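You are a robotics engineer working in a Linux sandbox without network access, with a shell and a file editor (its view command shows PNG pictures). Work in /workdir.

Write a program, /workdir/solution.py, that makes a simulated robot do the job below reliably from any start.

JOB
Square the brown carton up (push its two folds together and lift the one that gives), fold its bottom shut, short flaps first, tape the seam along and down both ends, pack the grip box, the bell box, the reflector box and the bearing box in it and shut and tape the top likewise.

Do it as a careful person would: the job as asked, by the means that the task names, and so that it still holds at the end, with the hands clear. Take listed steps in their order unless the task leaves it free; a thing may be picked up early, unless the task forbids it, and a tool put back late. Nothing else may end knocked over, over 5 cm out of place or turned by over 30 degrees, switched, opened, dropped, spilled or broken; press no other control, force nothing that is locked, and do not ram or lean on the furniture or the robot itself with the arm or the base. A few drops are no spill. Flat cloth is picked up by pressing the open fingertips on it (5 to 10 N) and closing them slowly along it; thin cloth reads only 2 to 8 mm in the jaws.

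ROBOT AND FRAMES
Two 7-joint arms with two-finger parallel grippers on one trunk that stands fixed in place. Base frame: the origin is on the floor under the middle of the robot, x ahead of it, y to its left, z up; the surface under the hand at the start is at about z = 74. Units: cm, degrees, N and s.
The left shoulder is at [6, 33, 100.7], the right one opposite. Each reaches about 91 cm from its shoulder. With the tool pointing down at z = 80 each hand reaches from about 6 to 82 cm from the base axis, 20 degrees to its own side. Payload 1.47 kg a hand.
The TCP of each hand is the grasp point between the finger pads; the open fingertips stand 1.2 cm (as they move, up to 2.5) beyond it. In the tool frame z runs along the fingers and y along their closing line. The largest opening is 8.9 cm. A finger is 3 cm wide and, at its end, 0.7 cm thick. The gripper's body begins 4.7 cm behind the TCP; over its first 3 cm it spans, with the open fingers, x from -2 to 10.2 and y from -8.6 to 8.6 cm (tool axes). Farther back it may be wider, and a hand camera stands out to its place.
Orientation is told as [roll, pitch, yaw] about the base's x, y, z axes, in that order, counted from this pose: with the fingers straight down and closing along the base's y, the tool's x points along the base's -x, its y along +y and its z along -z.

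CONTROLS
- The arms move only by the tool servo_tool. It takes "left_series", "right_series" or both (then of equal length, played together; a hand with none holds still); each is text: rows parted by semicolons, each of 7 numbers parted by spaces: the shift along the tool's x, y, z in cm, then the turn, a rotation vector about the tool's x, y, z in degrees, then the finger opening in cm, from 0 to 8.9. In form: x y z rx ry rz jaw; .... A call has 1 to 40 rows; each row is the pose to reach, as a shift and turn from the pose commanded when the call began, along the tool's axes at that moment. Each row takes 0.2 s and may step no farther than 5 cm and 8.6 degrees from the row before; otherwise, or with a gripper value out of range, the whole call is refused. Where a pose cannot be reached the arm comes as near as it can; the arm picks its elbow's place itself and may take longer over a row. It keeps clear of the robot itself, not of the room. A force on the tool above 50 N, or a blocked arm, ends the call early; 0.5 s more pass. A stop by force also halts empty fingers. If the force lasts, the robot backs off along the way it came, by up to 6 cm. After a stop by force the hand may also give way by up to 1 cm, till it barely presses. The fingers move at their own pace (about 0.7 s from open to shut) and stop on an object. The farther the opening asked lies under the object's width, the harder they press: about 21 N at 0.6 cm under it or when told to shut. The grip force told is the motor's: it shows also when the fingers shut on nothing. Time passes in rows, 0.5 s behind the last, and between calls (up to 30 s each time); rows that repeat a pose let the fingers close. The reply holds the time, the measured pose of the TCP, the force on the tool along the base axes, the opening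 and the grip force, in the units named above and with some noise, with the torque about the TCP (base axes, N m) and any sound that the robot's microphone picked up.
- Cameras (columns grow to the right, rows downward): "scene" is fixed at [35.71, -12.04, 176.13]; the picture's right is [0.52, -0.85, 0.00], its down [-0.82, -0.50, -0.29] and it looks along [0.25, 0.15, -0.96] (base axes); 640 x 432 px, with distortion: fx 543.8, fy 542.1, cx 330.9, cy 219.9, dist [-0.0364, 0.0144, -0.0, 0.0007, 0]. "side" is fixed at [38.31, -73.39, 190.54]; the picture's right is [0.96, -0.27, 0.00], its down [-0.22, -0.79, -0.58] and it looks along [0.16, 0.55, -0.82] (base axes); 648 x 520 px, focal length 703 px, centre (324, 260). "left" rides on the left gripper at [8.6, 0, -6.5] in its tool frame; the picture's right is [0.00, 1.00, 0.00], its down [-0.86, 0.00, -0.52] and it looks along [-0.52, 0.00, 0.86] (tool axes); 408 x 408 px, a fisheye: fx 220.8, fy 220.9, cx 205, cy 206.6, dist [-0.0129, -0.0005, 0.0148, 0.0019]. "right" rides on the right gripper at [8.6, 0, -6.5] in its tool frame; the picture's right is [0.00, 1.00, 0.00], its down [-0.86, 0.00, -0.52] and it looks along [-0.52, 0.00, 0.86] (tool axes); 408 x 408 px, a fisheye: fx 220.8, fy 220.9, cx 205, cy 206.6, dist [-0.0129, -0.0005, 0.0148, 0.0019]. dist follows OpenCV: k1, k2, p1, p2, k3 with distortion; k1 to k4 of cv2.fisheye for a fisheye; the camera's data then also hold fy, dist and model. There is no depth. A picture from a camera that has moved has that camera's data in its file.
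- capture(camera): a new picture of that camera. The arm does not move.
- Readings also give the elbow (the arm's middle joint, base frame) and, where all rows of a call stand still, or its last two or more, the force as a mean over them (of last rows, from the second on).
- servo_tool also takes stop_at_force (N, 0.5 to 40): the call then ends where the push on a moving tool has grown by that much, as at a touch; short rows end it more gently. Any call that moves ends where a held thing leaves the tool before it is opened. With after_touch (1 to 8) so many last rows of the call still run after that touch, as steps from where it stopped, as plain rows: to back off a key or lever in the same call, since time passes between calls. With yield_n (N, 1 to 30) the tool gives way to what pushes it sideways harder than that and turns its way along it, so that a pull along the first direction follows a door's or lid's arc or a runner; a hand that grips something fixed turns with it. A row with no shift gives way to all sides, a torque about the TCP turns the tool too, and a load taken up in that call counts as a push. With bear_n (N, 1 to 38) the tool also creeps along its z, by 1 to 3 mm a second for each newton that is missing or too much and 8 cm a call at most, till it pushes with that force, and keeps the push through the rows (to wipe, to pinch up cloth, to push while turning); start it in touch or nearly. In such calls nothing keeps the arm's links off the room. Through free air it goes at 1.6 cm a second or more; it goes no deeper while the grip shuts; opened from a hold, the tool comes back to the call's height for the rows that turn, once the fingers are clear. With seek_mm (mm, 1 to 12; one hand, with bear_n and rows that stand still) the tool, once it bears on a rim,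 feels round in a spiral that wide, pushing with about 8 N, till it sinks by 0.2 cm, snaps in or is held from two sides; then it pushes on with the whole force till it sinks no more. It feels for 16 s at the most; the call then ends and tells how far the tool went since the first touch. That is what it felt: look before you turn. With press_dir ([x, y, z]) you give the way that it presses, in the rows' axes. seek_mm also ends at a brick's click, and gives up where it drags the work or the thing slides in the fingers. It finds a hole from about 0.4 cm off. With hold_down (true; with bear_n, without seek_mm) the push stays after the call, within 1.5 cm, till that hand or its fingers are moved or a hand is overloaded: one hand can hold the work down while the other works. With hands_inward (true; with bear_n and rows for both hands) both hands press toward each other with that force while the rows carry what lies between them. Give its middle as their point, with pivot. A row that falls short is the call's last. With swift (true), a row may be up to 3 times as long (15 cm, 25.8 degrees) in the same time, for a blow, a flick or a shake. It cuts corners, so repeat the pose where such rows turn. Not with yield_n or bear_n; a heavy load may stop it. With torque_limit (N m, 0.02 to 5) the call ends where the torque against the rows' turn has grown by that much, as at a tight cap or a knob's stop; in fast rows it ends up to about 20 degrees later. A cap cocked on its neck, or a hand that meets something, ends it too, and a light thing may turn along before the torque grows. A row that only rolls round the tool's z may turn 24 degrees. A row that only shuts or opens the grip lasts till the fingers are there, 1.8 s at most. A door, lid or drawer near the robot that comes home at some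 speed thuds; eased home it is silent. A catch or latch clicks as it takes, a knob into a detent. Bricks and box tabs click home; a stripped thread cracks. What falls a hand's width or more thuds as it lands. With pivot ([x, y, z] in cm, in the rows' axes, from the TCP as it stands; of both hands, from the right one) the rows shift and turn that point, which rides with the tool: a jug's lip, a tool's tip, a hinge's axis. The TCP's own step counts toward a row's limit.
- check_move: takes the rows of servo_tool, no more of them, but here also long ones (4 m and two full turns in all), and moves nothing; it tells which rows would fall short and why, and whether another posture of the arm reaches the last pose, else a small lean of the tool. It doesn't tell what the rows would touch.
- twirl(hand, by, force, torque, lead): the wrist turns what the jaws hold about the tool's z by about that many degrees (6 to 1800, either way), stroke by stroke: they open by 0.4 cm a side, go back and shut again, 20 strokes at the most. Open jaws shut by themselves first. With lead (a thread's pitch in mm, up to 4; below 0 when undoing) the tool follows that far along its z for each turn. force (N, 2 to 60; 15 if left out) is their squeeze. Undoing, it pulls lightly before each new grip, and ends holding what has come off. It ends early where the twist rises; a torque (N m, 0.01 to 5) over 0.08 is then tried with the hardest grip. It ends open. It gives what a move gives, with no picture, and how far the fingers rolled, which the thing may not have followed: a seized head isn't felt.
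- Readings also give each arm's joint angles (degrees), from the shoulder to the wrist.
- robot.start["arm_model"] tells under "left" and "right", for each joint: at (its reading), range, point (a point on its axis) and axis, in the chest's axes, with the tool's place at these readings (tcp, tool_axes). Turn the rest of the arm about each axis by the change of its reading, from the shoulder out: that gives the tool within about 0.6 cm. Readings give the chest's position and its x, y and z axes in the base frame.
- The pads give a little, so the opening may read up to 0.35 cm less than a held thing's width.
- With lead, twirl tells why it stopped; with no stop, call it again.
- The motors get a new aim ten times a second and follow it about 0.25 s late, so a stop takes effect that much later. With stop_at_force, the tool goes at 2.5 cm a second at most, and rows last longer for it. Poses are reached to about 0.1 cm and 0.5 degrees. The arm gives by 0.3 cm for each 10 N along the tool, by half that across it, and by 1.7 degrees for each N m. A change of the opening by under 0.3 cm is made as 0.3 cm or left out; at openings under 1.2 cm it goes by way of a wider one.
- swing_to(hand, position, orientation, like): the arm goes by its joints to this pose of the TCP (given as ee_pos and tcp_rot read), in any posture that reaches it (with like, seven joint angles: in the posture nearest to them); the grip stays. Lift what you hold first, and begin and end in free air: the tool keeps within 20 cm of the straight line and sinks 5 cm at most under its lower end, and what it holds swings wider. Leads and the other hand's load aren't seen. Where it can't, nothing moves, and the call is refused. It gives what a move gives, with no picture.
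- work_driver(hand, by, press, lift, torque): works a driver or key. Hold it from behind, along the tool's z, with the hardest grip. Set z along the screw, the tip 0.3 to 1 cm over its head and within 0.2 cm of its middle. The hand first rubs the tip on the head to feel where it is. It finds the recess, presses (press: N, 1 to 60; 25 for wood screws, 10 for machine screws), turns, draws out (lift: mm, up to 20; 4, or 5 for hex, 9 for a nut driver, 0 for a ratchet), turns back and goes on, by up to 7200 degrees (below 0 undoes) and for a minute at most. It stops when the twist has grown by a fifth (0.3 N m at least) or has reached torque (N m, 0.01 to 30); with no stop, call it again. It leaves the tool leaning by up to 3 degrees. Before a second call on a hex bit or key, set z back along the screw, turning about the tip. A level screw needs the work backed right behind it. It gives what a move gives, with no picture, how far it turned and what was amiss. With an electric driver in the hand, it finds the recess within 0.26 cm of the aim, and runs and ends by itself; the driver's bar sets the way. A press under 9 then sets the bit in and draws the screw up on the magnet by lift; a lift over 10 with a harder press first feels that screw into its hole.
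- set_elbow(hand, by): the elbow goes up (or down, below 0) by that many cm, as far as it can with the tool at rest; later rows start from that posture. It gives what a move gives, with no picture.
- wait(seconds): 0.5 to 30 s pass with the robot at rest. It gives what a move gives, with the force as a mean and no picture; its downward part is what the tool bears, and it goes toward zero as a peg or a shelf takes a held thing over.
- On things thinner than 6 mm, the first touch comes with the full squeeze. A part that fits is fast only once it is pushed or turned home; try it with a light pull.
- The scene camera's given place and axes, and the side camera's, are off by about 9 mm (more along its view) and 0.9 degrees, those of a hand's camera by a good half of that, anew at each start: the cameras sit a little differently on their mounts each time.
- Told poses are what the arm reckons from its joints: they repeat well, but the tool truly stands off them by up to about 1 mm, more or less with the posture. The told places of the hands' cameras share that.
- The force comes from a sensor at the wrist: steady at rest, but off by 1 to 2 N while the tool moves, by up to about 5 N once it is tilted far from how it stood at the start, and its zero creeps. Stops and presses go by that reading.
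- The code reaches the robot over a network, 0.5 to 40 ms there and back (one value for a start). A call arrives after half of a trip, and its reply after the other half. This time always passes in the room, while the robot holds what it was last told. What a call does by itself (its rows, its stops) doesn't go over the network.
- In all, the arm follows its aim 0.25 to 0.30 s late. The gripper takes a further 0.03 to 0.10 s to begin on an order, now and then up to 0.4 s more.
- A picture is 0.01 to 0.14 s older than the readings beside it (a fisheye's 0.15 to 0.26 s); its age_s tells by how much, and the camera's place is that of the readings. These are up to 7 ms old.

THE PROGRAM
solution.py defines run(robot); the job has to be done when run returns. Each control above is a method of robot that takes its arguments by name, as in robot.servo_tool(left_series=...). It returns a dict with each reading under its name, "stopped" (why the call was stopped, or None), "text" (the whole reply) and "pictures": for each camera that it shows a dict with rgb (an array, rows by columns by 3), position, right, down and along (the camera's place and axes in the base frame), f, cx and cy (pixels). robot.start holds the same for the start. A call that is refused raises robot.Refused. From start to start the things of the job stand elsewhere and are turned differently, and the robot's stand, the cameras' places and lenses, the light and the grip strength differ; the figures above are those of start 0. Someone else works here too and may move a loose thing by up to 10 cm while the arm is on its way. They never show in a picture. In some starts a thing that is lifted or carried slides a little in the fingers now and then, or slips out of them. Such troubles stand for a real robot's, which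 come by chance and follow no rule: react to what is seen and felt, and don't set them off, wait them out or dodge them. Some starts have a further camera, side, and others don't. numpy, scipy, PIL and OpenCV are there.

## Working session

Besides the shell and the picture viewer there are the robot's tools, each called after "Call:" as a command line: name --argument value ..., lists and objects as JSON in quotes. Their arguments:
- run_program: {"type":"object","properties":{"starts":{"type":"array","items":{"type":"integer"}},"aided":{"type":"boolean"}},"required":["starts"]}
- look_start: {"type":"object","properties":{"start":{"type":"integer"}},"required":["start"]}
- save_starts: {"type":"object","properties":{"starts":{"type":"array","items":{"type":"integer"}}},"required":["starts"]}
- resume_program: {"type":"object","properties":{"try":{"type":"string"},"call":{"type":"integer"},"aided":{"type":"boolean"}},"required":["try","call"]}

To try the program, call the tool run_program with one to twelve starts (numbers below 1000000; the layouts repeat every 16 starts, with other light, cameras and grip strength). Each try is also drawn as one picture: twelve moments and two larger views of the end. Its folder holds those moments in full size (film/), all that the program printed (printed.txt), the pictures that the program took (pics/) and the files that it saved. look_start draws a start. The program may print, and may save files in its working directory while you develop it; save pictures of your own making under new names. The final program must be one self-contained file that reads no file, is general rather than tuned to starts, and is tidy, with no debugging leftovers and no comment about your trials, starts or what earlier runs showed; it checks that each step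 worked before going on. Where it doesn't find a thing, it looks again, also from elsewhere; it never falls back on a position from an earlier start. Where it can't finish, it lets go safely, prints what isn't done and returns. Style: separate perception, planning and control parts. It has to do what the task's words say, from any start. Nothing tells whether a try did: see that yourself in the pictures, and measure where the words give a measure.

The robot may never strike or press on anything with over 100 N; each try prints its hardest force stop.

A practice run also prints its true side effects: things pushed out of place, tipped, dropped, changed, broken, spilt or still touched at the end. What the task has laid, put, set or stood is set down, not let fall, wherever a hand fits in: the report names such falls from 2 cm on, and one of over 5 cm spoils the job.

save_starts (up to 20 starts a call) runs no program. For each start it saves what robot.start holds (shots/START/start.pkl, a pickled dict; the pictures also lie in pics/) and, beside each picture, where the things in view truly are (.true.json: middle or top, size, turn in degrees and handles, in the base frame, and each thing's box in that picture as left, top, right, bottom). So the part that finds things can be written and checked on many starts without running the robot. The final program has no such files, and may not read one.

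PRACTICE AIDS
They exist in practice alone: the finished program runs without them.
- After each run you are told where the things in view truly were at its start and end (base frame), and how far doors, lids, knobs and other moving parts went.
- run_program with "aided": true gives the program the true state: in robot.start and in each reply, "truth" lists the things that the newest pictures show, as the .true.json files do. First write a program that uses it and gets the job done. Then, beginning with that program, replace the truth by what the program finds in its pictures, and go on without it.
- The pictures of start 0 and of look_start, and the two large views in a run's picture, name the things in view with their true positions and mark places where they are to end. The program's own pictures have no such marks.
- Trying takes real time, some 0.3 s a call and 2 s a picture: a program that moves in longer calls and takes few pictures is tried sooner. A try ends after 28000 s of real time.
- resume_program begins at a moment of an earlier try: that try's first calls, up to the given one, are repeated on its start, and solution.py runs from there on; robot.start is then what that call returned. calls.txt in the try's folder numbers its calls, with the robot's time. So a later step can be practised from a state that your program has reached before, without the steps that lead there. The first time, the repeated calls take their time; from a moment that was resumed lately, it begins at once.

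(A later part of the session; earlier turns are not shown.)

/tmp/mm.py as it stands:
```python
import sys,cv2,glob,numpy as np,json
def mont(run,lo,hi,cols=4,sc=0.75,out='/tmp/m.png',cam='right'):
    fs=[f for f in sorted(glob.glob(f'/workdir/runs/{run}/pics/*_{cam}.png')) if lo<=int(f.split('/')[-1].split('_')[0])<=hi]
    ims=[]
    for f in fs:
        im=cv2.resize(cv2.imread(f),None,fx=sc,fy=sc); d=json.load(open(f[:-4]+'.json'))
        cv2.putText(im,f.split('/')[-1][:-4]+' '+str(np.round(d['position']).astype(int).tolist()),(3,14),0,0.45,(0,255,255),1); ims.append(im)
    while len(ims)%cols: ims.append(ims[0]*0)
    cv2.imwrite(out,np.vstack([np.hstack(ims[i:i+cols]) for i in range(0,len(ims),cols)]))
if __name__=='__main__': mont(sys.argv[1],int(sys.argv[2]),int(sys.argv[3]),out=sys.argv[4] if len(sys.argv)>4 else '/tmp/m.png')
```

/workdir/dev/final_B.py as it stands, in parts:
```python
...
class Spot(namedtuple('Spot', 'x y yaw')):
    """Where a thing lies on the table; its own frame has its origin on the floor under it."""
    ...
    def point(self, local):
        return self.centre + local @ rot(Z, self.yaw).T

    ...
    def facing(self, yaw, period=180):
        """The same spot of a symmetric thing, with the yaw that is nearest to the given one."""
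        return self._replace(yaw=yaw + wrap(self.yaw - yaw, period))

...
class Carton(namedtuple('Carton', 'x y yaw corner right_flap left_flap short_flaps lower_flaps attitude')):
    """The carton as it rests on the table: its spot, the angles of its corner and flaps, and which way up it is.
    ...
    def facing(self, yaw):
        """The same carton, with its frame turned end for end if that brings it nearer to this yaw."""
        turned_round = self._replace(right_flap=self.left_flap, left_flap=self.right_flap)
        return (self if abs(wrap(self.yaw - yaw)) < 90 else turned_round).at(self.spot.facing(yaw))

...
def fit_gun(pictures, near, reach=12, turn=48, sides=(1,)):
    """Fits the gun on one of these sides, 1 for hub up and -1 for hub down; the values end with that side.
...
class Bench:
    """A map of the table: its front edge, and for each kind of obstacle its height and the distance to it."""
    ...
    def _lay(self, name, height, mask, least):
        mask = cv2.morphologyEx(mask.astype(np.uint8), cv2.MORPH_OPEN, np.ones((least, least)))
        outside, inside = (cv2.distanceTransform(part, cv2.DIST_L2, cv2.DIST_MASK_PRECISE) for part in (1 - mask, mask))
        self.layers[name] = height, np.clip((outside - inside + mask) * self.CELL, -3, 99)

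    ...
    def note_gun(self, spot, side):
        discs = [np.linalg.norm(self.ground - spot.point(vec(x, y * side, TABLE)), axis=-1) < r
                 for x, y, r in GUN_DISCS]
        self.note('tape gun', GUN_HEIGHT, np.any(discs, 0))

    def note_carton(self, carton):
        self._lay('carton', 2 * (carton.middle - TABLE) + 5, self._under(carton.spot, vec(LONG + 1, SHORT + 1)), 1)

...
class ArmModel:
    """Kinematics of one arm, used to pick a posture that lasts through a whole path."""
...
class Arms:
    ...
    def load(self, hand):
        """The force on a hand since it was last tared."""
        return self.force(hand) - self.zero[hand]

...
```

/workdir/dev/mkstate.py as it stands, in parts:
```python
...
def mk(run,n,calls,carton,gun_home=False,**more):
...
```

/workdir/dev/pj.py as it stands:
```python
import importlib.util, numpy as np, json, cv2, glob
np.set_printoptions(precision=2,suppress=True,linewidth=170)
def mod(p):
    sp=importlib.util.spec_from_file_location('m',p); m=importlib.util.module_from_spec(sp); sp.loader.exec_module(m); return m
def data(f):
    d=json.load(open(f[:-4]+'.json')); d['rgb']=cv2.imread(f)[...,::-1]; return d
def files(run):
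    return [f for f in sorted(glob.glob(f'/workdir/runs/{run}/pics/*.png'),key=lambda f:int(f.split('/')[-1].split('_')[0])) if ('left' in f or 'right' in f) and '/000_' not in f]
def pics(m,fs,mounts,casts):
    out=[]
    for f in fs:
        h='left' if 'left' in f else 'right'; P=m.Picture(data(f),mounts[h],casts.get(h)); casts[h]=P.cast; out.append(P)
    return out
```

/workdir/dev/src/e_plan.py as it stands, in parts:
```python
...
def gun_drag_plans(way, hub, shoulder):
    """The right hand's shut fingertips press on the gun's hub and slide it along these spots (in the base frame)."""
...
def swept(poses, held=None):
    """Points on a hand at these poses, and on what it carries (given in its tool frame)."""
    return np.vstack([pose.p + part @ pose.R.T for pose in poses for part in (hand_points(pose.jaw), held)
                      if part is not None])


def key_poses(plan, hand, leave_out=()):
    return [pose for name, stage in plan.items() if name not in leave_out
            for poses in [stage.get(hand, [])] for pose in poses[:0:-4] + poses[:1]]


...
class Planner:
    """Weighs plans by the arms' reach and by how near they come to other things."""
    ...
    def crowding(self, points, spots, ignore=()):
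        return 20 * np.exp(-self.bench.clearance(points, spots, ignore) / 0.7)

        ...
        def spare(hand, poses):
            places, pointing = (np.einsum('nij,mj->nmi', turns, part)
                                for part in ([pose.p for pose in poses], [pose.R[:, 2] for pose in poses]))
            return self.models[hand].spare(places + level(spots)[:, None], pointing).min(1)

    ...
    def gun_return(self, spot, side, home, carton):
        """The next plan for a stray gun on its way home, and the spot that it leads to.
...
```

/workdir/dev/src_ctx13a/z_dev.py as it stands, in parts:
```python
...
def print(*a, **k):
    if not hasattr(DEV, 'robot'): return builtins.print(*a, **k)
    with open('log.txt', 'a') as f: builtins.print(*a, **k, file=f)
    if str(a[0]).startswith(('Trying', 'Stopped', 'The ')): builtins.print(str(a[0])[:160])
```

```bash
cd /workdir; cat dev/src/c_see.py | sed -n 95,423p
```

```text
    for i, (_, _, half) in enumerate(blocks):
        for axis in np.flatnonzero(half > 0.5):
            count = math.ceil(2 * half[axis] / spacing)
            for signs in ((1, 1), (1, -1), (-1, 1), (-1, -1)):
                marks += [(i, half * np.insert(vec(*signs), axis, k), np.eye(3)[axis])
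                          for k in (np.arange(count) + 0.5) / count * 2 - 1]
    return [np.array(part) for part in zip(*marks)]


def block_points(blocks, index, local):
    centres, axes, _ = map(np.array, zip(*blocks))
    return centres[index] + np.einsum('nij,nj->ni', axes[index], local)


def blocked(blocks, eye, points):
    """Which lines of sight through these points meet a block."""
    centres, axes, halves = map(np.array, zip(*blocks))
    start = np.einsum('mji,mj->mi', axes, eye - centres)
    way = np.einsum('mji,nj->nmi', axes, points - eye) + 1e-12
    ends = (-halves - start) / way, (halves - start) / way
    return (np.minimum(*ends).max(2) < np.maximum(*ends).min(2)).any(1)


def outline(picture, blocks, marks):
    """The marks on the blocks' outline in a picture: their numbers, pixels and outward normals."""
    index, local, direction = marks
    points = block_points(blocks, index, local)
    along = block_points(blocks, index, local + direction) - points
    eye = picture.frame()[0]
    out = np.cross(along, points - eye)
    out /= np.linalg.norm(out, axis=1, keepdims=True) + 1e-9
    out[blocked(blocks, eye, points + 0.03 * out)] *= -1
    pixels = picture.project(points)
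    keep = np.flatnonzero(picture.clear(pixels))
    for offset, solid in ((0.03, False), (0.4, False), (0.9, False), (-0.5, True)):
        keep = keep[blocked(blocks, eye, points[keep] + offset * out[keep]) == solid]
    tangents = picture.project(points[keep] + 0.1 * along[keep]) - pixels[keep]
    normals = tangents[:, ::-1] * [1, -1] / (np.linalg.norm(tangents, axis=1, keepdims=True) + 1e-9)
    outward = picture.project(points[keep] + 0.1 * out[keep]) - pixels[keep]
    return keep, pixels[keep], normals * np.sign((normals * outward).sum(1, keepdims=True))


def colour_edges(picture, tint, pixels, normals, reach):
    """Where, along each normal, the tint gives way to something else; nan where it doesn't."""
    offsets = np.arange(-reach - 3, reach + 3.1, 0.5)
    line = pixels[:, None] + offsets[:, None] * normals[:, None]
    strength, tinted = sample(picture.strength(tint), line), sample(picture.mask(tint), line)
    drop = np.maximum(strength[:, 4:-8] - strength[:, 8:-4], 0)
    real = (np.maximum(tinted[:, :-12], tinted[:, 3:-9]) > 0.5) & (strength[:, 12:] < 0.5 * strength[:, 1:-11])
    offsets = offsets[6:-6]
    score = drop * real * picture.clear(line[:, 12:]) * np.exp(-(offsets / reach) ** 2)
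    weight = drop ** 2 * (np.abs(offsets - offsets[score.argmax(1)][:, None]) < 2.1)
    return np.where(score.max(1) > 0.025, weight @ offsets / (weight.sum(1) + 1e-12), np.nan)


class Fit(namedtuple('Fit', 'values share count')):
    """The values fitted, the share of the outline that then lies on an edge, and how many marks that is."""

    @property
    def spot(self):
        return Spot(*self.values[:3])

    def is_sure(self, share):
        return self.share > share and self.count > 15


def fit_outline(pictures, shape, tint, start, doubt, mounts=(), spacing=1.0):
    """Fits shape(*values) to the tint's edges in the pictures; doubt says how sure each start value is.

    The cameras' mounts that are named are corrected along with it.
    """
    size = len(start)
    prior = np.r_[start, 0.0, np.zeros(6 * len(mounts))]
    doubt = np.r_[doubt, 0.4, np.tile([0.6] * 3 + [0.6] * 3, len(mounts))]
    values = np.concatenate([prior[:size + 1], *mounts])
    marks = edge_marks(shape(*start), spacing)

    def misses(values, seen):
        for i, mount in enumerate(mounts):
            mount[:] = values[size + 1 + 6 * i:][:6]
        points = block_points(shape(*values[:size]), *marks[:2])
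        return np.concatenate([((picture.project(points[keep]) - edges) * normals).sum(1) + values[size]
                               for picture, keep, edges, normals in seen])

    for reach in (14, 10, 7, 5, 4, 3, 3):
        blocks, seen, total = shape(*values[:size]), [], 0
        for picture in pictures:
            keep, pixels, normals = outline(picture, blocks, marks)
            offsets = colour_edges(picture, tint, pixels, normals, reach)
            found = np.isfinite(offsets)
            seen.append((picture, keep[found], (pixels + offsets[:, None] * normals)[found], normals[found]))
            total += len(keep)
        slope = np.column_stack([misses(values + 0.01 * step, seen) for step in np.eye(len(values))])
        miss = misses(values, seen)
        slope = (slope - miss[:, None]) / 0.01
        change = np.zeros(len(values))
        for _ in range(4):
            weight = 0.5 / (1 + ((miss + slope @ change) / (reach / 4)) ** 2)
            change = np.linalg.solve(slope.T * weight @ slope + np.diag(doubt ** -2),
                                     (prior - values) / doubt ** 2 - slope.T * weight @ miss)
        values = values + change
        miss = misses(values, seen)
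    count = int((np.abs(miss) < 1.3).sum())
    return Fit(values[:size], count / max(total, 1), count)


def likely_places(pictures, blocks, tint, around, reach, yaws):
    """The best few x, y, yaw near around for blocks given at the origin, by where the tint is seen."""
    cell = 0.5 if reach < 15 else 1.0
    index, local, _ = edge_marks(blocks, 3.0)
    points = block_points(blocks, index, local * 0.85)
    points = points[np.random.default_rng(0).permutation(len(points))[:150]]
    low, high = points.min(0) - 3, points.max(0) + 3
    rim = [vec(x, y, high[2] - 3) for x in np.linspace(low[0], high[0], 5) for y in np.linspace(low[1], high[1], 5)
           if x in (low[0], high[0]) or y in (low[1], high[1])]
    weights = np.r_[np.full(len(points), 1 / len(points)), np.full(len(rim), -0.5 / len(rim))]
    points = np.vstack([points, rim])
    points[:, 2] = points[:, 2].round()
    half, margin = round(reach / cell), math.ceil(np.hypot(*points.T[:2]).max() / cell) + 1
    line = np.arange(-half - margin, half + margin + 1) * cell
    ground = np.stack(np.meshgrid(around[0] + line, around[1] + line, [0.0], indexing='ij'), -1)[:, :, 0]
    masks, layers = [picture.mask(tint) for picture in pictures], {}
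    for z in set(points[:, 2].astype(int)):
        votes = []
        for picture, mask in zip(pictures, masks):
            pixels = picture.project(ground + z * Z)
            votes.append(np.where(picture.clear(pixels), sample(mask, pixels), 2))
        layers[z] = np.where(np.min(votes, 0) > 1, 0.2, np.min(votes, 0))
    scores = np.zeros((len(yaws), 2 * half + 1, 2 * half + 1))
    for score, yaw in zip(scores, yaws):
        for (x, y, z), weight in zip(points @ rot(Z, yaw).T, weights):
            i, j = margin + round(x / cell), margin + round(y / cell)
            score += weight * layers[round(z)][i:i + 2 * half + 1, j:j + 2 * half + 1]
    places, apart = [], round(3 / cell)
    while len(places) < 4 and scores.max() > 0.25:
        k, i, j = np.unravel_index(scores.argmax(), scores.shape)
        places.append((around[0] + (i - half) * cell, around[1] + (j - half) * cell, yaws[k]))
        scores[:, max(i - apart, 0):i + apart + 1, max(j - apart, 0):j + apart + 1] = 0
    return places


def best_fit(fits):
    return max(fits, key=lambda fit: fit.count * fit.share ** 2)


def find_shape(pictures, shape, tint, near, reach, turn, extra=(), doubt=(), spacing=1.0):
    """The best fit of shape(x, y, yaw, *extra) within a reach and a turn of the spot near."""
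    def fit_from(place):
        return fit_outline(pictures, shape, tint, [*place, *extra], [3, 3, 15, *doubt], spacing=spacing)

    fits = [fit_from(near)]
    if not fits[0].is_sure(0.8):
        yaws = near.yaw + np.arange(-turn, turn + 1, 6)
        for place in likely_places(pictures, shape(0, 0, 0, *extra), tint, near, reach, yaws):
            fits.append(fit_from(place))
            if fits[-1].is_sure(0.8):
                break
    return best_fit(fits)


def fit_carton(pictures, guess, reach=12, turn=36):
    flaps = 12 if guess.attitude is STANDING else 0.01
    return find_shape(pictures, guess.shape, CARTON_TINT, guess.spot, reach, turn, guess[3:6], (12, flaps, flaps))


def fit_gun(pictures, near, reach=12, turn=48, sides=(1,)):
    """Fits the gun on one of these sides, 1 for hub up and -1 for hub down; the values end with that side.

    A fit to a small part of it counts for less.
    """
    fits = []
    for side in sides:
        fit = find_shape(pictures, gun_blocks if side > 0 else upturned_gun_blocks, GUN_TINT, near, reach, turn,
                         spacing=0.5)
        fits.append(Fit(np.r_[fit.values, side], fit.share * min(1, fit.count / 50), fit.count))
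        if fits[-1].is_sure(0.8):
            break
    return best_fit(fits)


def fit_box(pictures, box, near, floor=TRAY_FLOOR, reach=12):
    """Fits a box on whichever face it lies; the values end with its length, width and height."""
    def shape(*values):
        return box_blocks(*values, floor=floor)

    fits = []
    for size in box.attitudes():
        fit = find_shape(pictures, shape, box.tint, near, reach, 90, size, [0.001] * 3, 0.5)
        fits.append(fit._replace(values=np.r_[fit.values[:3], size]))
        if fit.is_sure(0.7):
            break
    return best_fit(fits)


def seam_cover(pictures, carton):
    """The share of the seam along which both flaps show the tape's fuller colour."""
    local = np.array([[(x, y, top_of(carton.middle)) for y in (-4.6, -1.0, 1.0, 4.6)] for x in np.linspace(-9, 9, 19)])
    covered = np.zeros(len(local), bool)
    for picture in pictures:
        pixels = picture.project(carton.spot.point(local))
        saturation = sample(picture.shades(CARTON_TINT)[1], pixels)
        covered |= picture.clear(pixels).all(1) & (saturation[:, 1:3].min(1) > saturation[:, ::3].min(1) + 0.12)
    return covered.mean()


def slip_fit(picture, hand, grasp):
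    """How the gun in a hand lies off its grasp: its shift and its pitch about the pads, both in its own axes.

    The outline of its hub tells, or the end of its handle if the hub is out of sight.
    """
    def sight_lines(blob):
        pixels = blob[:, 0].astype(float)
        inside = (pixels[:, 1] > 2) & (np.linalg.norm((pixels - picture.centre) / picture.focal, axis=1) < 1.02)
        return picture.rays(pixels[inside]) @ axes

    def misses(values, rays):
        R = rot(Y, values[3])
        start, ways = (eye - grasp.p - values[:3]) @ R + grasp.p - HUB, rays @ R
        return np.r_[np.linalg.norm(start - ways * (start[2] / ways[:, 2:]), axis=1) - HUB_RADIUS, values[1:3] / 5]

    axes = hand.R @ grasp.R.T
    eye = (picture.frame()[0] - hand.p) @ axes + grasp.p
    mask = cv2.morphologyEx(picture.mask(GLARING_GUN_TINT).astype(np.uint8), cv2.MORPH_OPEN, np.ones((5, 5)))
    blobs = sorted(cv2.findContours(mask, cv2.RETR_EXTERNAL, cv2.CHAIN_APPROX_NONE)[0], key=cv2.contourArea)
    for blob in [blob for blob in blobs[::-1] if cv2.contourArea(blob) > 2500]:
        rays, (column, _, width, height) = sight_lines(blob), cv2.boundingRect(blob)
        if width > 85:
            fit = least_squares(misses, np.zeros(4), loss='soft_l1', f_scale=0.03, x_scale=[1, 1, 1, 8], args=[rays])
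            fit = least_squares(misses, fit.x, loss='cauchy', f_scale=0.03, x_scale=[1, 1, 1, 8], args=[rays])
            if np.median(np.abs(fit.fun)) < 0.08:
                return fit.x
        elif height > 150 and column < picture.centre[0] < column + width:
            return vec((eye + rays * (HANDLE_END[2] - eye[2]) / rays[:, 2:])[:, 0].max() - HANDLE_END[0], 0, 0, 0)
    raise Failed('the tape gun is not seen in the hand')


# ======================================================================================
# Perception: what stands on the table
# ======================================================================================

class Bench:
    """A map of the table: its front edge, and for each kind of obstacle its height and the distance to it."""

    CELL, CORNER, SIZE = 0.5, vec(20, -90), (190, 310)

    def __init__(self, pictures, carton):
        """The flat carton, which lies at this spot in the pictures, is left out."""
        self.ground = np.dstack([np.moveaxis(np.indices(self.SIZE), 0, -1) * self.CELL + self.CORNER,
                                 np.full(self.SIZE, TABLE)])
        rgb, nearest = np.ones(self.SIZE + (3,), np.float32), np.full(self.SIZE, np.inf)
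        for picture in pictures:
            pixels = picture.project(self.ground)
            distance = np.linalg.norm(self.ground - picture.frame()[0], axis=-1)
            better = picture.clear(pixels) & (distance < nearest)
            rgb[better], nearest[better] = sample(picture.rgb, pixels)[better], distance[better]
        _, saturation, value = np.moveaxis(cv2.cvtColor(rgb, cv2.COLOR_RGB2HSV), -1, 0)
        bare = np.isfinite(nearest) & (saturation < 0.2) & (value > 0.65) & (value < 1.5)
        rows = cv2.erode(bare.astype(np.uint8), np.ones((5, 1))).argmax(0) - 2
        self.edge = self.CORNER[0] + self.CELL * np.median(rows[np.abs(self.ground[0, :, 1] - carton.y) < 35])
        local = (self.ground - carton.centre) @ rot(Z, carton.yaw)
        rest = (np.isfinite(nearest) & (self.ground[..., 0] > self.edge + 1.5)
                & np.any(np.abs(local[..., :2]) > [FOLD + 1.5, LONG_HINGE + FLAP + 1.5], -1))
        self.layers = {}
        self.value = np.minimum(value, 1.1)
        self._lay('board', 30, self._hulls(rest & (value > 1.5) & (saturation < 0.25)
                                           & (self.ground[..., 0] > self.edge + 28)), 1)
        self.coloured = rest & (saturation > 0.3) & (value >= 0.55)
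        self.rgb = rgb  #DEV

    def _hulls(self, mask):
        filled = np.zeros(self.SIZE, np.uint8)
        for blob in cv2.findContours(mask.astype(np.uint8), cv2.RETR_EXTERNAL, cv2.CHAIN_APPROX_SIMPLE)[0]:
            if cv2.boundingRect(blob)[2] * self.CELL > 16:
                cv2.fillConvexPoly(filled, cv2.convexHull(blob), 1)
        return filled

    def _lay(self, name, height, mask, least):
        mask = cv2.morphologyEx(mask.astype(np.uint8), cv2.MORPH_OPEN, np.ones((least, least)))
        outside, inside = (cv2.distanceTransform(part, cv2.DIST_L2, cv2.DIST_MASK_PRECISE) for part in (1 - mask, mask))
        self.layers[name] = height, np.clip((outside - inside + mask) * self.CELL, -3, 99)

    def note(self, name, height, mask):
        """Enters a known thing, which then no longer counts among the unknown coloured ones."""
        self._lay(name, height, mask, 1)
        self.coloured &= self.layers[name][1] > 3.5
        self._lay('other things', 7, self.coloured, 5)

    def _under(self, spot, size):
        return np.all(np.abs((self.ground - spot.centre) @ rot(Z, spot.yaw))[..., :2] < size[:2] / 2, -1)

    def note_box(self, box, spot):
        self.note(box.name, box.size[2] + 0.4, self._under(spot, box.size))

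    def note_gun(self, spot, side):
        discs = [np.linalg.norm(self.ground - spot.point(vec(x, y * side, TABLE)), axis=-1) < r
                 for x, y, r in GUN_DISCS]
        self.note('tape gun', GUN_HEIGHT, np.any(discs, 0))

    def note_carton(self, carton):
        self._lay('carton', 2 * (carton.middle - TABLE) + 5, self._under(carton.spot, vec(LONG + 1, SHORT + 1)), 1)

    def note_tray(self, near):
        """Finds the dark tray by its rim, within a few cm of a place, and enters it."""
        grid = np.meshgrid(*[np.arange(-8, 8.1, 0.5)] * 2, np.arange(0, 180, 3))
        spots = np.stack(grid, -1).reshape(-1, 3) + level(near)
        inner, outer = (self.value[self._cells(rectangle(*TRAY + margin), spots)].mean(1) for margin in (-1.2, 2.4))
        spot = Spot(*spots[np.argmax(outer - inner)])
        self._lay('tray', 1.4, self._under(spot, TRAY), 1)
        self._lay('tray rim', 1.4, self._under(spot, TRAY) & ~self._under(spot, TRAY - 1.6), 1)

    def _cells(self, points, spots):
        """The cells under the points of each spot's frame."""
        places = on_table(points, spots) - complex(*self.CORNER)
        return tuple(np.clip(part / self.CELL + 0.5, 0, size - 1).astype(int)
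                     for part, size in zip((places.real, places.imag), self.SIZE))

    def forget(self, name):
        self.layers.pop(name, None)

    def clearance(self, points, spots, ignore=()):
        """For each spot, how near the points of its frame come to an obstacle; 5 cm at the most."""
        least = np.full(len(spots), 5.0)
        for name, (height, distance) in self.layers.items():
            near = points[points[:, 2] < TABLE + height + 5]
            if len(near) and name not in ignore:
                beside, above = distance[self._cells(near, spots)], near[:, 2] - TABLE - height
                apart = np.hypot(np.maximum(beside, 0), np.maximum(above, 0)) + np.minimum(np.maximum(beside, above), 0)
                least = np.minimum(least, apart.min(1))
        return least
```

```bash
cd /workdir; cat dev/src/g_eyes.py; sed -n 20,118p dev/src/a_geo.py
```

```text
# ======================================================================================
# Control: looking
# ======================================================================================

class Eyes:
    """Takes pictures with the hands' cameras, from one place after another till a thing is found."""

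    def __init__(self, arms):
        self.arms = arms
        self.mounts, self.casts = {hand: np.zeros(6) for hand in HANDS}, {}

    def picture(self, hand):
        data = self.arms.robot.capture(camera=hand)['pictures'][hand]
        DEV.shot(hand, data, self)  #DEV
        picture = Picture(data, self.mounts[hand], self.casts.get(hand))
        self.casts[hand] = picture.cast
        return picture

    def look(self, **poses):
        self.arms.enter({hand: [self.arms.models[hand].within_reach(pose)] for hand, pose in poses.items()})
        return [self.picture(hand) for hand in poses]

    def look_round(self, target, hands, first=()):
        """Pictures of a place, each time from elsewhere."""
        for angle, out, up in (*first, (125, 20, 28), (150, 24, 38), (95, 18, 42)):
            yield self.look(**{hand: view_pose(target + out * heading(angle * SIDE[hand]) + up * Z, target, Z)
                               for hand in hands})

    def overviews(self):
        """Pictures of the whole table, each time from elsewhere."""
        for ahead, up, aside in ((52, 46, 0), (45, 52, 10), (50, 50, -10)):
            yield self.look(**{hand: view_pose(vec(ahead, y + aside, TABLE + up), vec(58, y + aside, TABLE), X)
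                               for hand, y in (('left', 10), ('right', -36))})

    def calibrate(self, carton, pictures):
        """Finds how the cameras sit on the hands, from pictures of the flat carton with the wrists turned."""
        target = carton.spot.point(TABLE * Z)
        for hand, model in self.arms.models.items():
            toward = unit(level(target - model.shoulder))
            back = np.clip(np.linalg.norm(level(target - model.shoulder)) - 56, 0, 30)
            poses = [view_pose(target - toward * (back + more) + aside * np.cross(Z, toward) + up * Z, target,
                               rot(Z, turn) @ toward)
                     for turn, more, aside, up in ((-65, 6, 8, 30), (0, 0, 0, 26), (65, 10, -8, 38))]
            self.arms.enter({hand: [model.within_reach(pose) for pose in poses]})
            for pose in poses:
                self.arms.move(4.5, 8, rest=2, **{hand: model.within_reach(pose)})
                pictures = pictures + [self.picture(hand)]
        fit = fit_outline(pictures, carton.shape, CARTON_TINT, carton[:3], [3, 3, 10], list(self.mounts.values()))
        print('  calibrated', fit, self.mounts)  #DEV
        if not fit.is_sure(0.8):
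            for mount in self.mounts.values():
                mount[:] = 0
            raise Failed('the pictures of the carton do not agree')
        return carton.at(fit.spot), pictures

    def find_carton(self, guesses):
        """The carton as it is now, starting from the guess that suits best, and the pictures that show it."""
        target = guesses[0].spot.point(Z * guesses[0].blocks()[0].centre[2])
        for n, pictures in enumerate(self.look_round(target, HANDS)):
            fits = [fit_carton(pictures, guess, 12 + 6 * n, 36 + 27 * n) for guess in guesses]
            fit = best_fit(fits)
            guess = next(guess for guess, other in zip(guesses, fits) if other is fit)
            print('  carton', *[f'{np.round(f.values, 1)} {f.share:.2f} {f.count}' for f in fits], sep='\n     ')  #DEV
            DEV.carton(guess, fit, pictures)  #DEV
            if fit.is_sure(0.7 - 0.075 * n):
                return Carton(*fit.values, *guess[6:]).facing(np.mean([each.yaw for each in guesses])), pictures
        raise Failed('the carton is not found')

    def find(self, name, hand, near, fit_in):
        """The fit of a small thing; fit_in(pictures, reach) looks for it."""
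        pictures, close_views = [], self.look_round(near.point(Z * (TABLE + 2)), [hand], [(170, 6, 30)])
        for n, more in enumerate(itertools.chain(close_views, self.overviews())):
            pictures = pictures[-1:] + more
            fit = fit_in(pictures, 12 + 10 * n)
            print('  find', name, np.round(fit.values, 1), round(fit.share, 2), fit.count, DEV.true(name))  #DEV
            if fit.is_sure(0.6):
                return fit
        raise Failed(f'the {name} is not found')

    def look_inside(self, carton, boxes):
        """Those of the boxes that lie in the open carton, as blocks in its frame."""
        inside = {}
        for aside in (0, 3, -3):
            pictures = self.look(left=carton.spot.pose(shifted(inside_view(), aside * X)))
            fit = fit_carton(pictures, carton)
            spot = fit.spot.facing(carton.yaw) if fit.is_sure(0.7) else carton.spot
            for box in [box for box in boxes if box.name not in inside]:
                fit = fit_box(pictures, box, spot._replace(yaw=spot.yaw + 90), CARTON_FLOOR, 9)
                x, y, _ = (fit.spot.centre - spot.centre) @ rot(Z, spot.yaw)
                print('  inside', box.name, np.round([x, y, wrap(fit.spot.yaw - spot.yaw - 90, 180)], 1), fit.values[3:], round(fit.share, 2), fit.count, DEV.local(box.name))  #DEV
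                if fit.is_sure(0.5) and abs(x) < LONG / 2 and abs(y) < SHORT / 2:
                    inside[box.name], = box_blocks(x, y, fit.spot.yaw - spot.yaw, *fit.values[3:], floor=CARTON_FLOOR)
            if len(inside) == len(boxes):
                break
        return inside

    def confirm(self, hands, spot, fit_in, period=180, leeway=1.5):
        """Makes sure, from where the hands now are, that a thing has not been moved; gives its spot as seen."""
        fit = fit_in([self.picture(hand) for hand in hands])
        print('  confirm', np.round(np.subtract(fit.spot.facing(spot.yaw, period), spot), 1), round(fit.share, 2), fit.count)  #DEV
        seen = fit.spot.facing(spot.yaw, period) if fit.is_sure(0.6) else spot
        if spot.apart(seen) > leeway:
            raise Failed('it has been moved')
        return seen

X, Y, Z = np.eye(3)
HANDS = ('left', 'right')
SIDE = {'left': 1, 'right': -1}
TOOL_DOWN = np.diag([-1.0, 1.0, -1.0])

Pose = namedtuple('Pose', 'p R jaw')


class Failed(Exception):
    """A step did not work."""


def vec(*values):
    return np.array(values, float)


def unit(v):
    return np.asarray(v, float) / np.linalg.norm(v)


def level(v):
    return np.asarray(v, float) * [1, 1, 0]


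def cos(angle):
    return math.cos(math.radians(angle))


def sin(angle):
    return math.sin(math.radians(angle))


def heading(angle):
    return vec(cos(angle), sin(angle), 0)


def bearing(v):
    return math.degrees(math.atan2(v[1], v[0]))


def wrap(angle, period=360):
    return (angle + period / 2) % period - period / 2


def rot(axis, angle):
    return Rotation.from_rotvec(unit(axis) * math.radians(angle)).as_matrix()


def turn_between(start, end):
    """The rotation vector from one orientation to another, in the axes of the first."""
    return Rotation.from_matrix(start.T @ end).as_rotvec(degrees=True)


def turned(R, turn):
    return R @ Rotation.from_rotvec(turn, degrees=True).as_matrix()


def axes_from(z, x):
    """Right-handed axes with this z, and x as near to the given one as it can be."""
    z = unit(z)
    x = unit(x - z * (x @ z))
    return np.column_stack([x, np.cross(z, x), z])


def shifted(pose, shift):
    return pose._replace(p=pose.p + shift)


def steps(start, end, size):
    """Even steps from start (left out) to end, none larger than size."""
    return np.linspace(start, end, max(1, math.ceil(abs(end - start) / size)) + 1)[1:]


def span(a, b, stride, twist):
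    """How many steps of this length and this turn lie between two poses."""
    return max(np.linalg.norm(b.p - a.p) / stride, np.linalg.norm(turn_between(a.R, b.R)) / twist)


def thinned(poses, stride, twist):
    """The first pose, the last, and between them those that are about a step apart."""
    kept = [poses[0]]
    for pose, following in zip(poses[1:], poses[2:]):
        if span(kept[-1], following, stride, twist) > 1:
            kept.append(pose)
    return kept + [poses[-1]]


def between(start, poses, stride, twist):
    """Poses along straight lines through the given ones; a dict of lists, in step for all hands."""
    rows = {hand: [] for hand in poses}
    for goals in zip(*poses.values()):
        ends = {hand: (rows[hand][-1] if rows[hand] else start[hand], goal) for hand, goal in zip(poses, goals)}
        count = max(1, *(math.ceil(span(a, b, stride, twist)) for a, b in ends.values()))
        for hand, (a, b) in ends.items():
            turn = turn_between(a.R, b.R)
            rows[hand] += [Pose(a.p + k * (b.p - a.p), turned(a.R, k * turn), b.jaw)
                           for k in np.arange(1, count + 1) / count]
    return rows
```

```bash
cd /workdir; python dev/mk3.py out=/tmp/dev.py; python dev/mk3.py final out=/tmp/new.py; cat > /tmp/t94.py <<'EOF'
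exec(open('/workdir/dev/mkstate.py').read())
mk('060_start94',6,196,(52.9,-16.9,192.,92.7,52.,52.,88,0,0),gun_home=True)
mk('060_start96',6,266,(54.8,-12.6,198.,91.3,90.,90.,88,0,0),gun_home=True,ends={'bottom':{1.0,-1.0},'top':set()})
EOF
sed -n '/^class Carton/,/def shape/p' dev/src/b_model.py | head -30; python /tmp/t94.py; python /tmp/mm.py 060_start94 236 281 /tmp/m1.png
```

```text
ok 2523 lines
ok 2375 lines
class Carton(namedtuple('Carton', 'x y yaw corner right_flap left_flap short_flaps lower_flaps attitude')):
    """The carton as it rests on the table: its spot, the angles of its corner and flaps, and which way up it is.

    The two long flaps and the short flaps named are those at its upper end.
    """

    @property
    def spot(self):
        return Spot(*self[:3])

    @property
    def middle(self):
        return wall_middle(self.lower_flaps > 0)

    @property
    def is_flared(self):
        return self.lower_flaps > 0 and self.short_flaps == 0 and max(self.left_flap, self.right_flap) < -45

    def at(self, spot):
        return self._replace(**spot._asdict())

    def facing(self, yaw):
        """The same carton, with its frame turned end for end if that brings it nearer to this yaw."""
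        turned_round = self._replace(right_flap=self.left_flap, left_flap=self.right_flap)
        return (self if abs(wrap(self.yaw - yaw)) < 90 else turned_round).at(self.spot.facing(yaw))

    def with_flaps(self, short, long):
        return self._replace(short_flaps=short, right_flap=long, left_flap=long)

    def blocks(self):
Spot(x=np.float64(51.27618753775838), y=np.float64(-54.70615292871785), yaw=np.float64(0.1468127149718811))
Spot(x=np.float64(53.14891885699527), y=np.float64(-49.21832874242525), yaw=np.float64(7.371619909314685))
```

View /tmp/m1.png

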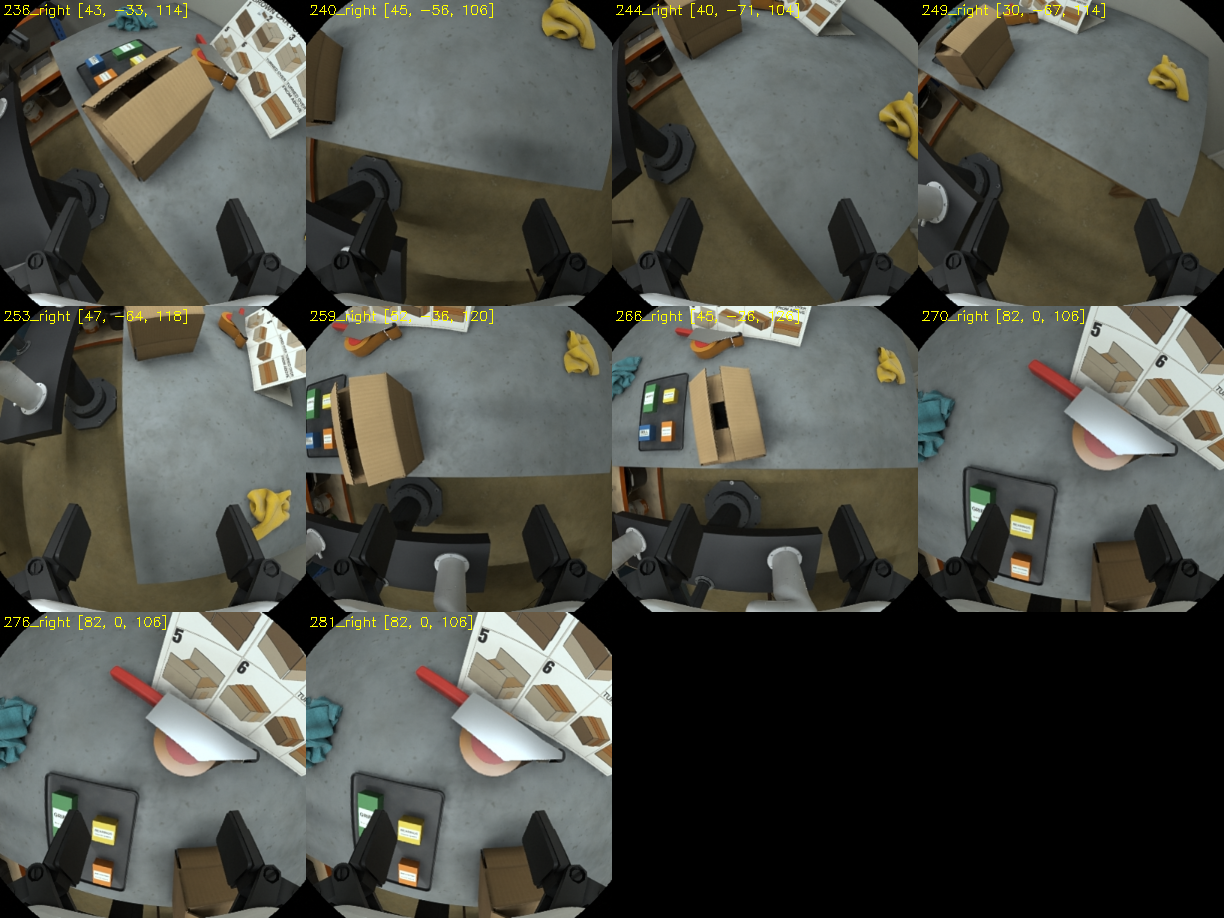

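```bash
cd /workdir; cat > /tmp/st.py <<'EOF'
exec(open('/workdir/dev/pj.py').read())
import pickle,zlib,base64,builtins
def state(m,run,n=6):
    b=pickle.loads(zlib.decompress(base64.b64decode(open(f'/workdir/runs/{run}/state_{n:02d}.txt').read())))
    B=m.Bench.__new__(m.Bench)
    B.ground=np.dstack([np.moveaxis(np.indices(B.SIZE),0,-1)*B.CELL+B.CORNER,np.full(B.SIZE,m.TABLE)])
    B.edge,B.coloured,B.layers=b['edge'],b['coloured'],{}
    for k,(h,mk) in b['layers'].items(): B._lay(k,h,mk,1)
    st=pickle.load(open(sorted(glob.glob('/workdir/shots/*/start.pkl'))[0],'rb'))
    P=m.Planner({h:m.ArmModel(h,st) for h in m.HANDS},B)
    c=b['carton']; c=m.Carton(*c[:8],m.STANDING)
    return b,B,P,c
def draw(m,B,outlines,f='/tmp/m.png'):
    im=np.full(B.SIZE+(3,),255,np.uint8)
    for i,(k,(h,d)) in enumerate(B.layers.items()): im[d<=0]={'board':(255,150,150),'other things':(255,0,255),'tray':(0,255,255),'carton':(50,120,200)}.get(k,(0,255,0))
    im[int((B.edge-B.CORNER[0])/B.CELL)]=(0,0,255)
    im=cv2.resize(im,None,fx=3,fy=3,interpolation=0)
    for pts in outlines:
        for p in pts: cv2.circle(im,tuple(((p[1::-1]-B.CORNER[::-1])/B.CELL*3).astype(int).tolist()),1,(0,0,0),-1)
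    cv2.imwrite(f,im[::-1,::-1])
EOF
cat > /tmp/t.py <<'EOF'
exec(open('/tmp/st.py').read())
m=mod('/tmp/dev.py'); b,B,P,c=state(m,'060_start94')
Ps=pics(m,['/workdir/runs/060_start94/pics/276_right.png'],b['mounts'],b['casts'])
fit=m.fit_gun(Ps,m.Spot(85,5,-120),12,180,(1,-1)); print(fit)
home=m.Spot(*b['gun_home']); B.note_gun(fit.spot,-1)
try: P.gun_return(fit.spot,-1,home,c)
except m.Failed as e: print(e)
B.note_carton(c)
spot=fit.spot.facing(home.yaw,360); side=-1; hub, outline = m.HUB * [1, side, 1], m.GUN_OUTLINE * [1, side, 1]
nearer = m.Spot(*(spot.centre + home.point(5 * m.X) - spot.point(hub))[:2], spot.yaw)
way=P.way(spot,nearer,outline,9,['tape gun'])
print(spot.point(hub), B.edge)
for pl in m.gun_drag_plans(way,hub,P.models['right'].shoulder):
    poses=m.key_poses(pl,'right'); print([round(float(P.models['right'].spare(p.p,p.R[:,2])),1) for p in poses], P.crowding(m.swept(poses),np.zeros((1,3)),['tape gun']), P.crowding(m.swept(poses),np.zeros((1,3)),['tape gun','board']))
draw(m,B,[s.point(outline) for s in way[::3]])
EOF
python /tmp/t.py
```

```text
Fit(values=array([  92.68,    5.67, -118.91,   -1.  ]), share=0.7883211678832117, count=108)
  costs [133611.9 132870.2 133612.1 132179.1] chose None 100
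  costs [4300.7 4303.  4303.1 1467.4 1467.6 1467.7 1453.9 1454.  1454.1] chose None 100
it is out of reach
[84.12 -4.46  5.2 ] 40.0
[-10.1, -7.4, -7.3, 19.6, 22.3, 21.8, 17.3, -7.3, 15.1] [1453.09] [0.13]
[-10.2, -7.4, -7.3, 19.6, 22.3, 21.8, 17.3, -7.3, 15.1] [1453.09] [2.09]
[-10.2, -7.4, -7.3, 19.6, 22.3, 21.8, 17.3, -7.3, 15.1] [1453.09] [0.13]
[-3.2, -1.0, -1.0, 23.3, 17.3, 16.1, 23.3, -1.0, 20.0] [1453.09] [0.13]
[-3.2, -1.0, -1.0, 23.3, 17.3, 16.1, 23.3, -1.0, 20.0] [1453.09] [9.79]
[-3.2, -1.0, -1.0, 23.3, 17.3, 16.1, 23.3, -1.0, 20.0] [1453.09] [0.09]
[2.7, 3.9, 3.8, 19.7, 13.4, 11.3, 18.0, 3.8, 22.9] [1453.09] [1.15]
[2.7, 3.9, 3.8, 19.7, 13.4, 11.3, 18.0, 3.8, 22.9] [1453.09] [20.]
[2.7, 3.9, 3.8, 19.7, 13.4, 11.3, 18.0, 3.8, 22.9] [1453.09] [4.79]
```

View /tmp/m.png

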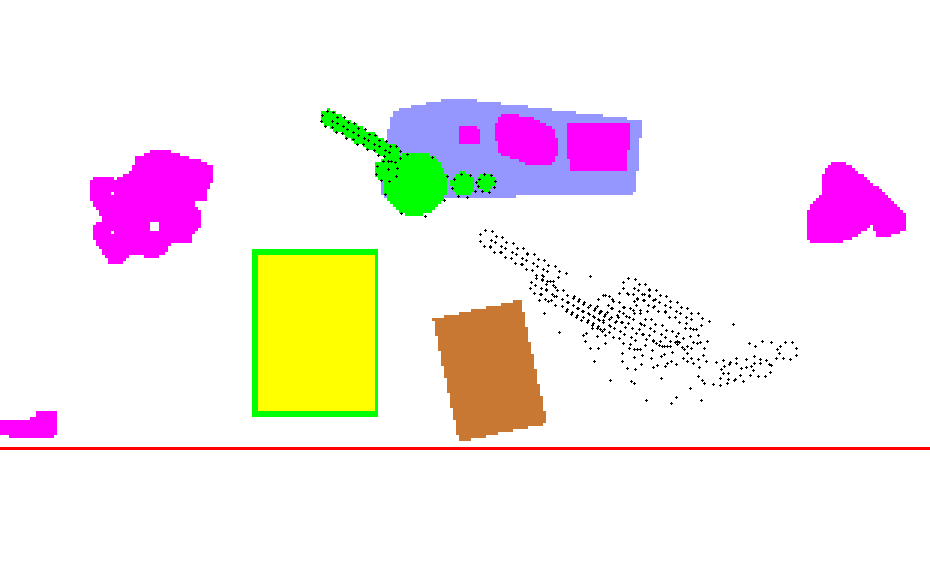

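```bash
cd /workdir; sed -n 1,92p dev/src/c_see.py; sed -n '/^Block\|^def block\|^def placed\|^class Tint\|^Tint/,+6p' dev/src/b_model.py | head -50; python - <<'EOF'
import cv2,numpy as np
ims=[cv2.imread(f'/workdir/runs/060_start96/pics/{n}.png') for n in ('314_left','315_right','337_left','338_right','343_left','344_right')]
cv2.imwrite('/tmp/m.png',np.vstack([np.hstack(ims[:3]),np.hstack(ims[3:])]))
EOF
```

```text
# ======================================================================================
# Perception: pictures and the fit of a shape's outline to them
# ======================================================================================

def grey_of(pixels, cast):
    """The usual colour of those pixels that are grey, given roughly the colour that greys have."""
    for spread in (0.3, 0.15):
        share = pixels / cast
        dull = (np.ptp(share, axis=1) < spread * share.max(1)) & (pixels.max(1) > 40) & (pixels.max(1) < 200)
        if dull.sum() > 50:
            cast = np.median(pixels[dull], 0)
    return cast


class Picture:
    """One picture of a hand's fisheye camera, its colours scaled so that the table is a neutral 1.

    mount is that camera's error of place and axes, shared by all its pictures; cast is the table's colour in them,
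    if that is known yet.
    """

    def __init__(self, data, mount, cast=None):
        self.mount = mount
        self.told_place = vec(*data['position'])
        self.told_axes = np.column_stack([data['right'], data['down'], data['along']])
        self.focal = vec(data['f'], data.get('fy', data['f']))
        self.centre = vec(data['cx'], data['cy'])
        self.warp = np.r_[np.asarray(data.get('dist', (0, 0, 0, 0)))[3::-1], 1]
        rgb = cv2.GaussianBlur(np.asarray(data['rgb'], np.float32), (0, 0), 0.7)
        self.size = vec(*rgb.shape[1::-1])
        rows, columns = np.mgrid[0:rgb.shape[0]:4, 0:rgb.shape[1]:4]
        pixels = rgb[rows, columns][self.clear(np.stack([columns, rows], -1))]
        self.cast = grey_of(pixels, vec(1, 1, 1)) if cast is None else cast
        self.rgb = rgb / np.float32(self.cast * grey_of(pixels, self.cast)[1] / self.cast[1])
        self.rgb[rgb.min(2) > 245] = 2
        self.clipped, self._shades = rgb[..., 0] > 245, {}

    def frame(self):
        return self.told_place + self.told_axes @ self.mount[:3], turned(self.told_axes, self.mount[3:])

    def project(self, points):
        place, axes = self.frame()
        local = (points - place) @ axes
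        side = np.linalg.norm(local[..., :2], axis=-1, keepdims=True) + 1e-9
        angle = np.minimum(np.arctan2(side, local[..., 2:]), 1.5)
        return self.centre + self.focal * local[..., :2] / side * angle * np.polyval(self.warp, angle ** 2)

    def rays(self, pixels):
        """The directions in which these pixels look."""
        flat = (pixels - self.centre) / self.focal
        radius = np.linalg.norm(flat, axis=1, keepdims=True) + 1e-9
        angles = np.linspace(0, 1.5, 60)
        angle = np.interp(radius, angles * np.polyval(self.warp, angles ** 2), angles)
        return np.hstack([flat / radius * np.sin(angle), np.cos(angle)]) @ self.frame()[1].T

    def clear(self, pixels):
        """Which pixels lie in the picture and are not hidden by the hand itself."""
        across, down = np.moveaxis((pixels - self.centre) / self.focal, -1, 0)
        inside = np.all((pixels > 2) & (pixels < self.size - 3), -1) & (np.hypot(across, down) < 1.0)
        return inside & ((down < 0.08) | ((np.abs(across) < 0.22) & (down < 0.5)))

    def shades(self, tint):
        """Hue, saturation and value; red that the camera has clipped is made up to the tint's, within its headroom."""
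        if tint not in self._shades:
            red, green, blue = np.moveaxis(self.rgb, -1, 0)
            restored = np.clip(blue + (green - blue) * 60 / tint.hue, red, red * tint.headroom)
            rgb = np.dstack([np.where(self.clipped, restored, red), green, blue])
            self._shades[tint] = np.moveaxis(cv2.cvtColor(rgb, cv2.COLOR_RGB2HSV), -1, 0).copy()
        return self._shades[tint]

    def mask(self, tint):
        """Which pixels have the tint; very bright ones may be paler, as the camera washes them out."""
        hue, saturation, value = self.shades(tint)
        return ((np.abs(wrap(hue - tint.hue)) < tint.spread) & (value > 0.25) & (saturation <= tint.saturation[1])
                & (saturation * np.maximum(value / 1.6, 1) > tint.saturation[0])).astype(np.float32)

    def strength(self, tint):
        """How much of the tint's hue each pixel holds; greys give 0."""
        hue, saturation, value = self.shades(tint)
        return saturation * value * np.exp(-(wrap(hue - tint.hue) / (tint.spread + 7)) ** 2)


def sample(image, pixels):
    """The image's values at these pixels, interpolated."""
    flat = np.float32(pixels).reshape(-1, 1, 2)
    parts = [cv2.remap(image, flat[i:i + 30000], None, cv2.INTER_LINEAR) for i in range(0, len(flat), 30000)]
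    return np.concatenate(parts or [np.zeros(0)]).reshape(pixels.shape[:-1] + image.shape[2:])


def edge_marks(blocks, spacing):
Block = namedtuple('Block', 'centre axes half')
Tint = namedtuple('Tint', 'hue spread saturation headroom', defaults=[1.0])


class Spot(namedtuple('Spot', 'x y yaw')):
    """Where a thing lies on the table; its own frame has its origin on the floor under it."""

def block(centre, x, y, half):
    return Block(centre, np.column_stack([x, y, np.cross(x, y)]), vec(*half))


def carton_blocks(corner, upper=(0, 0, 0, 0), lower=(0, 0, 0, 0)):
    """The carton as a tube along z with its long walls along x, one corner opened to the given angle.

def placed(blocks, R, shift):
    return [Block(R @ b.centre + shift, R @ b.axes, b.half) for b in blocks]


def rest_height(blocks, R):
    """How high the blocks' origin is when they rest on the table, turned by R."""
    return TABLE - min(R[2] @ b.centre - np.abs(R[2] @ b.axes) @ b.half for b in blocks)
```

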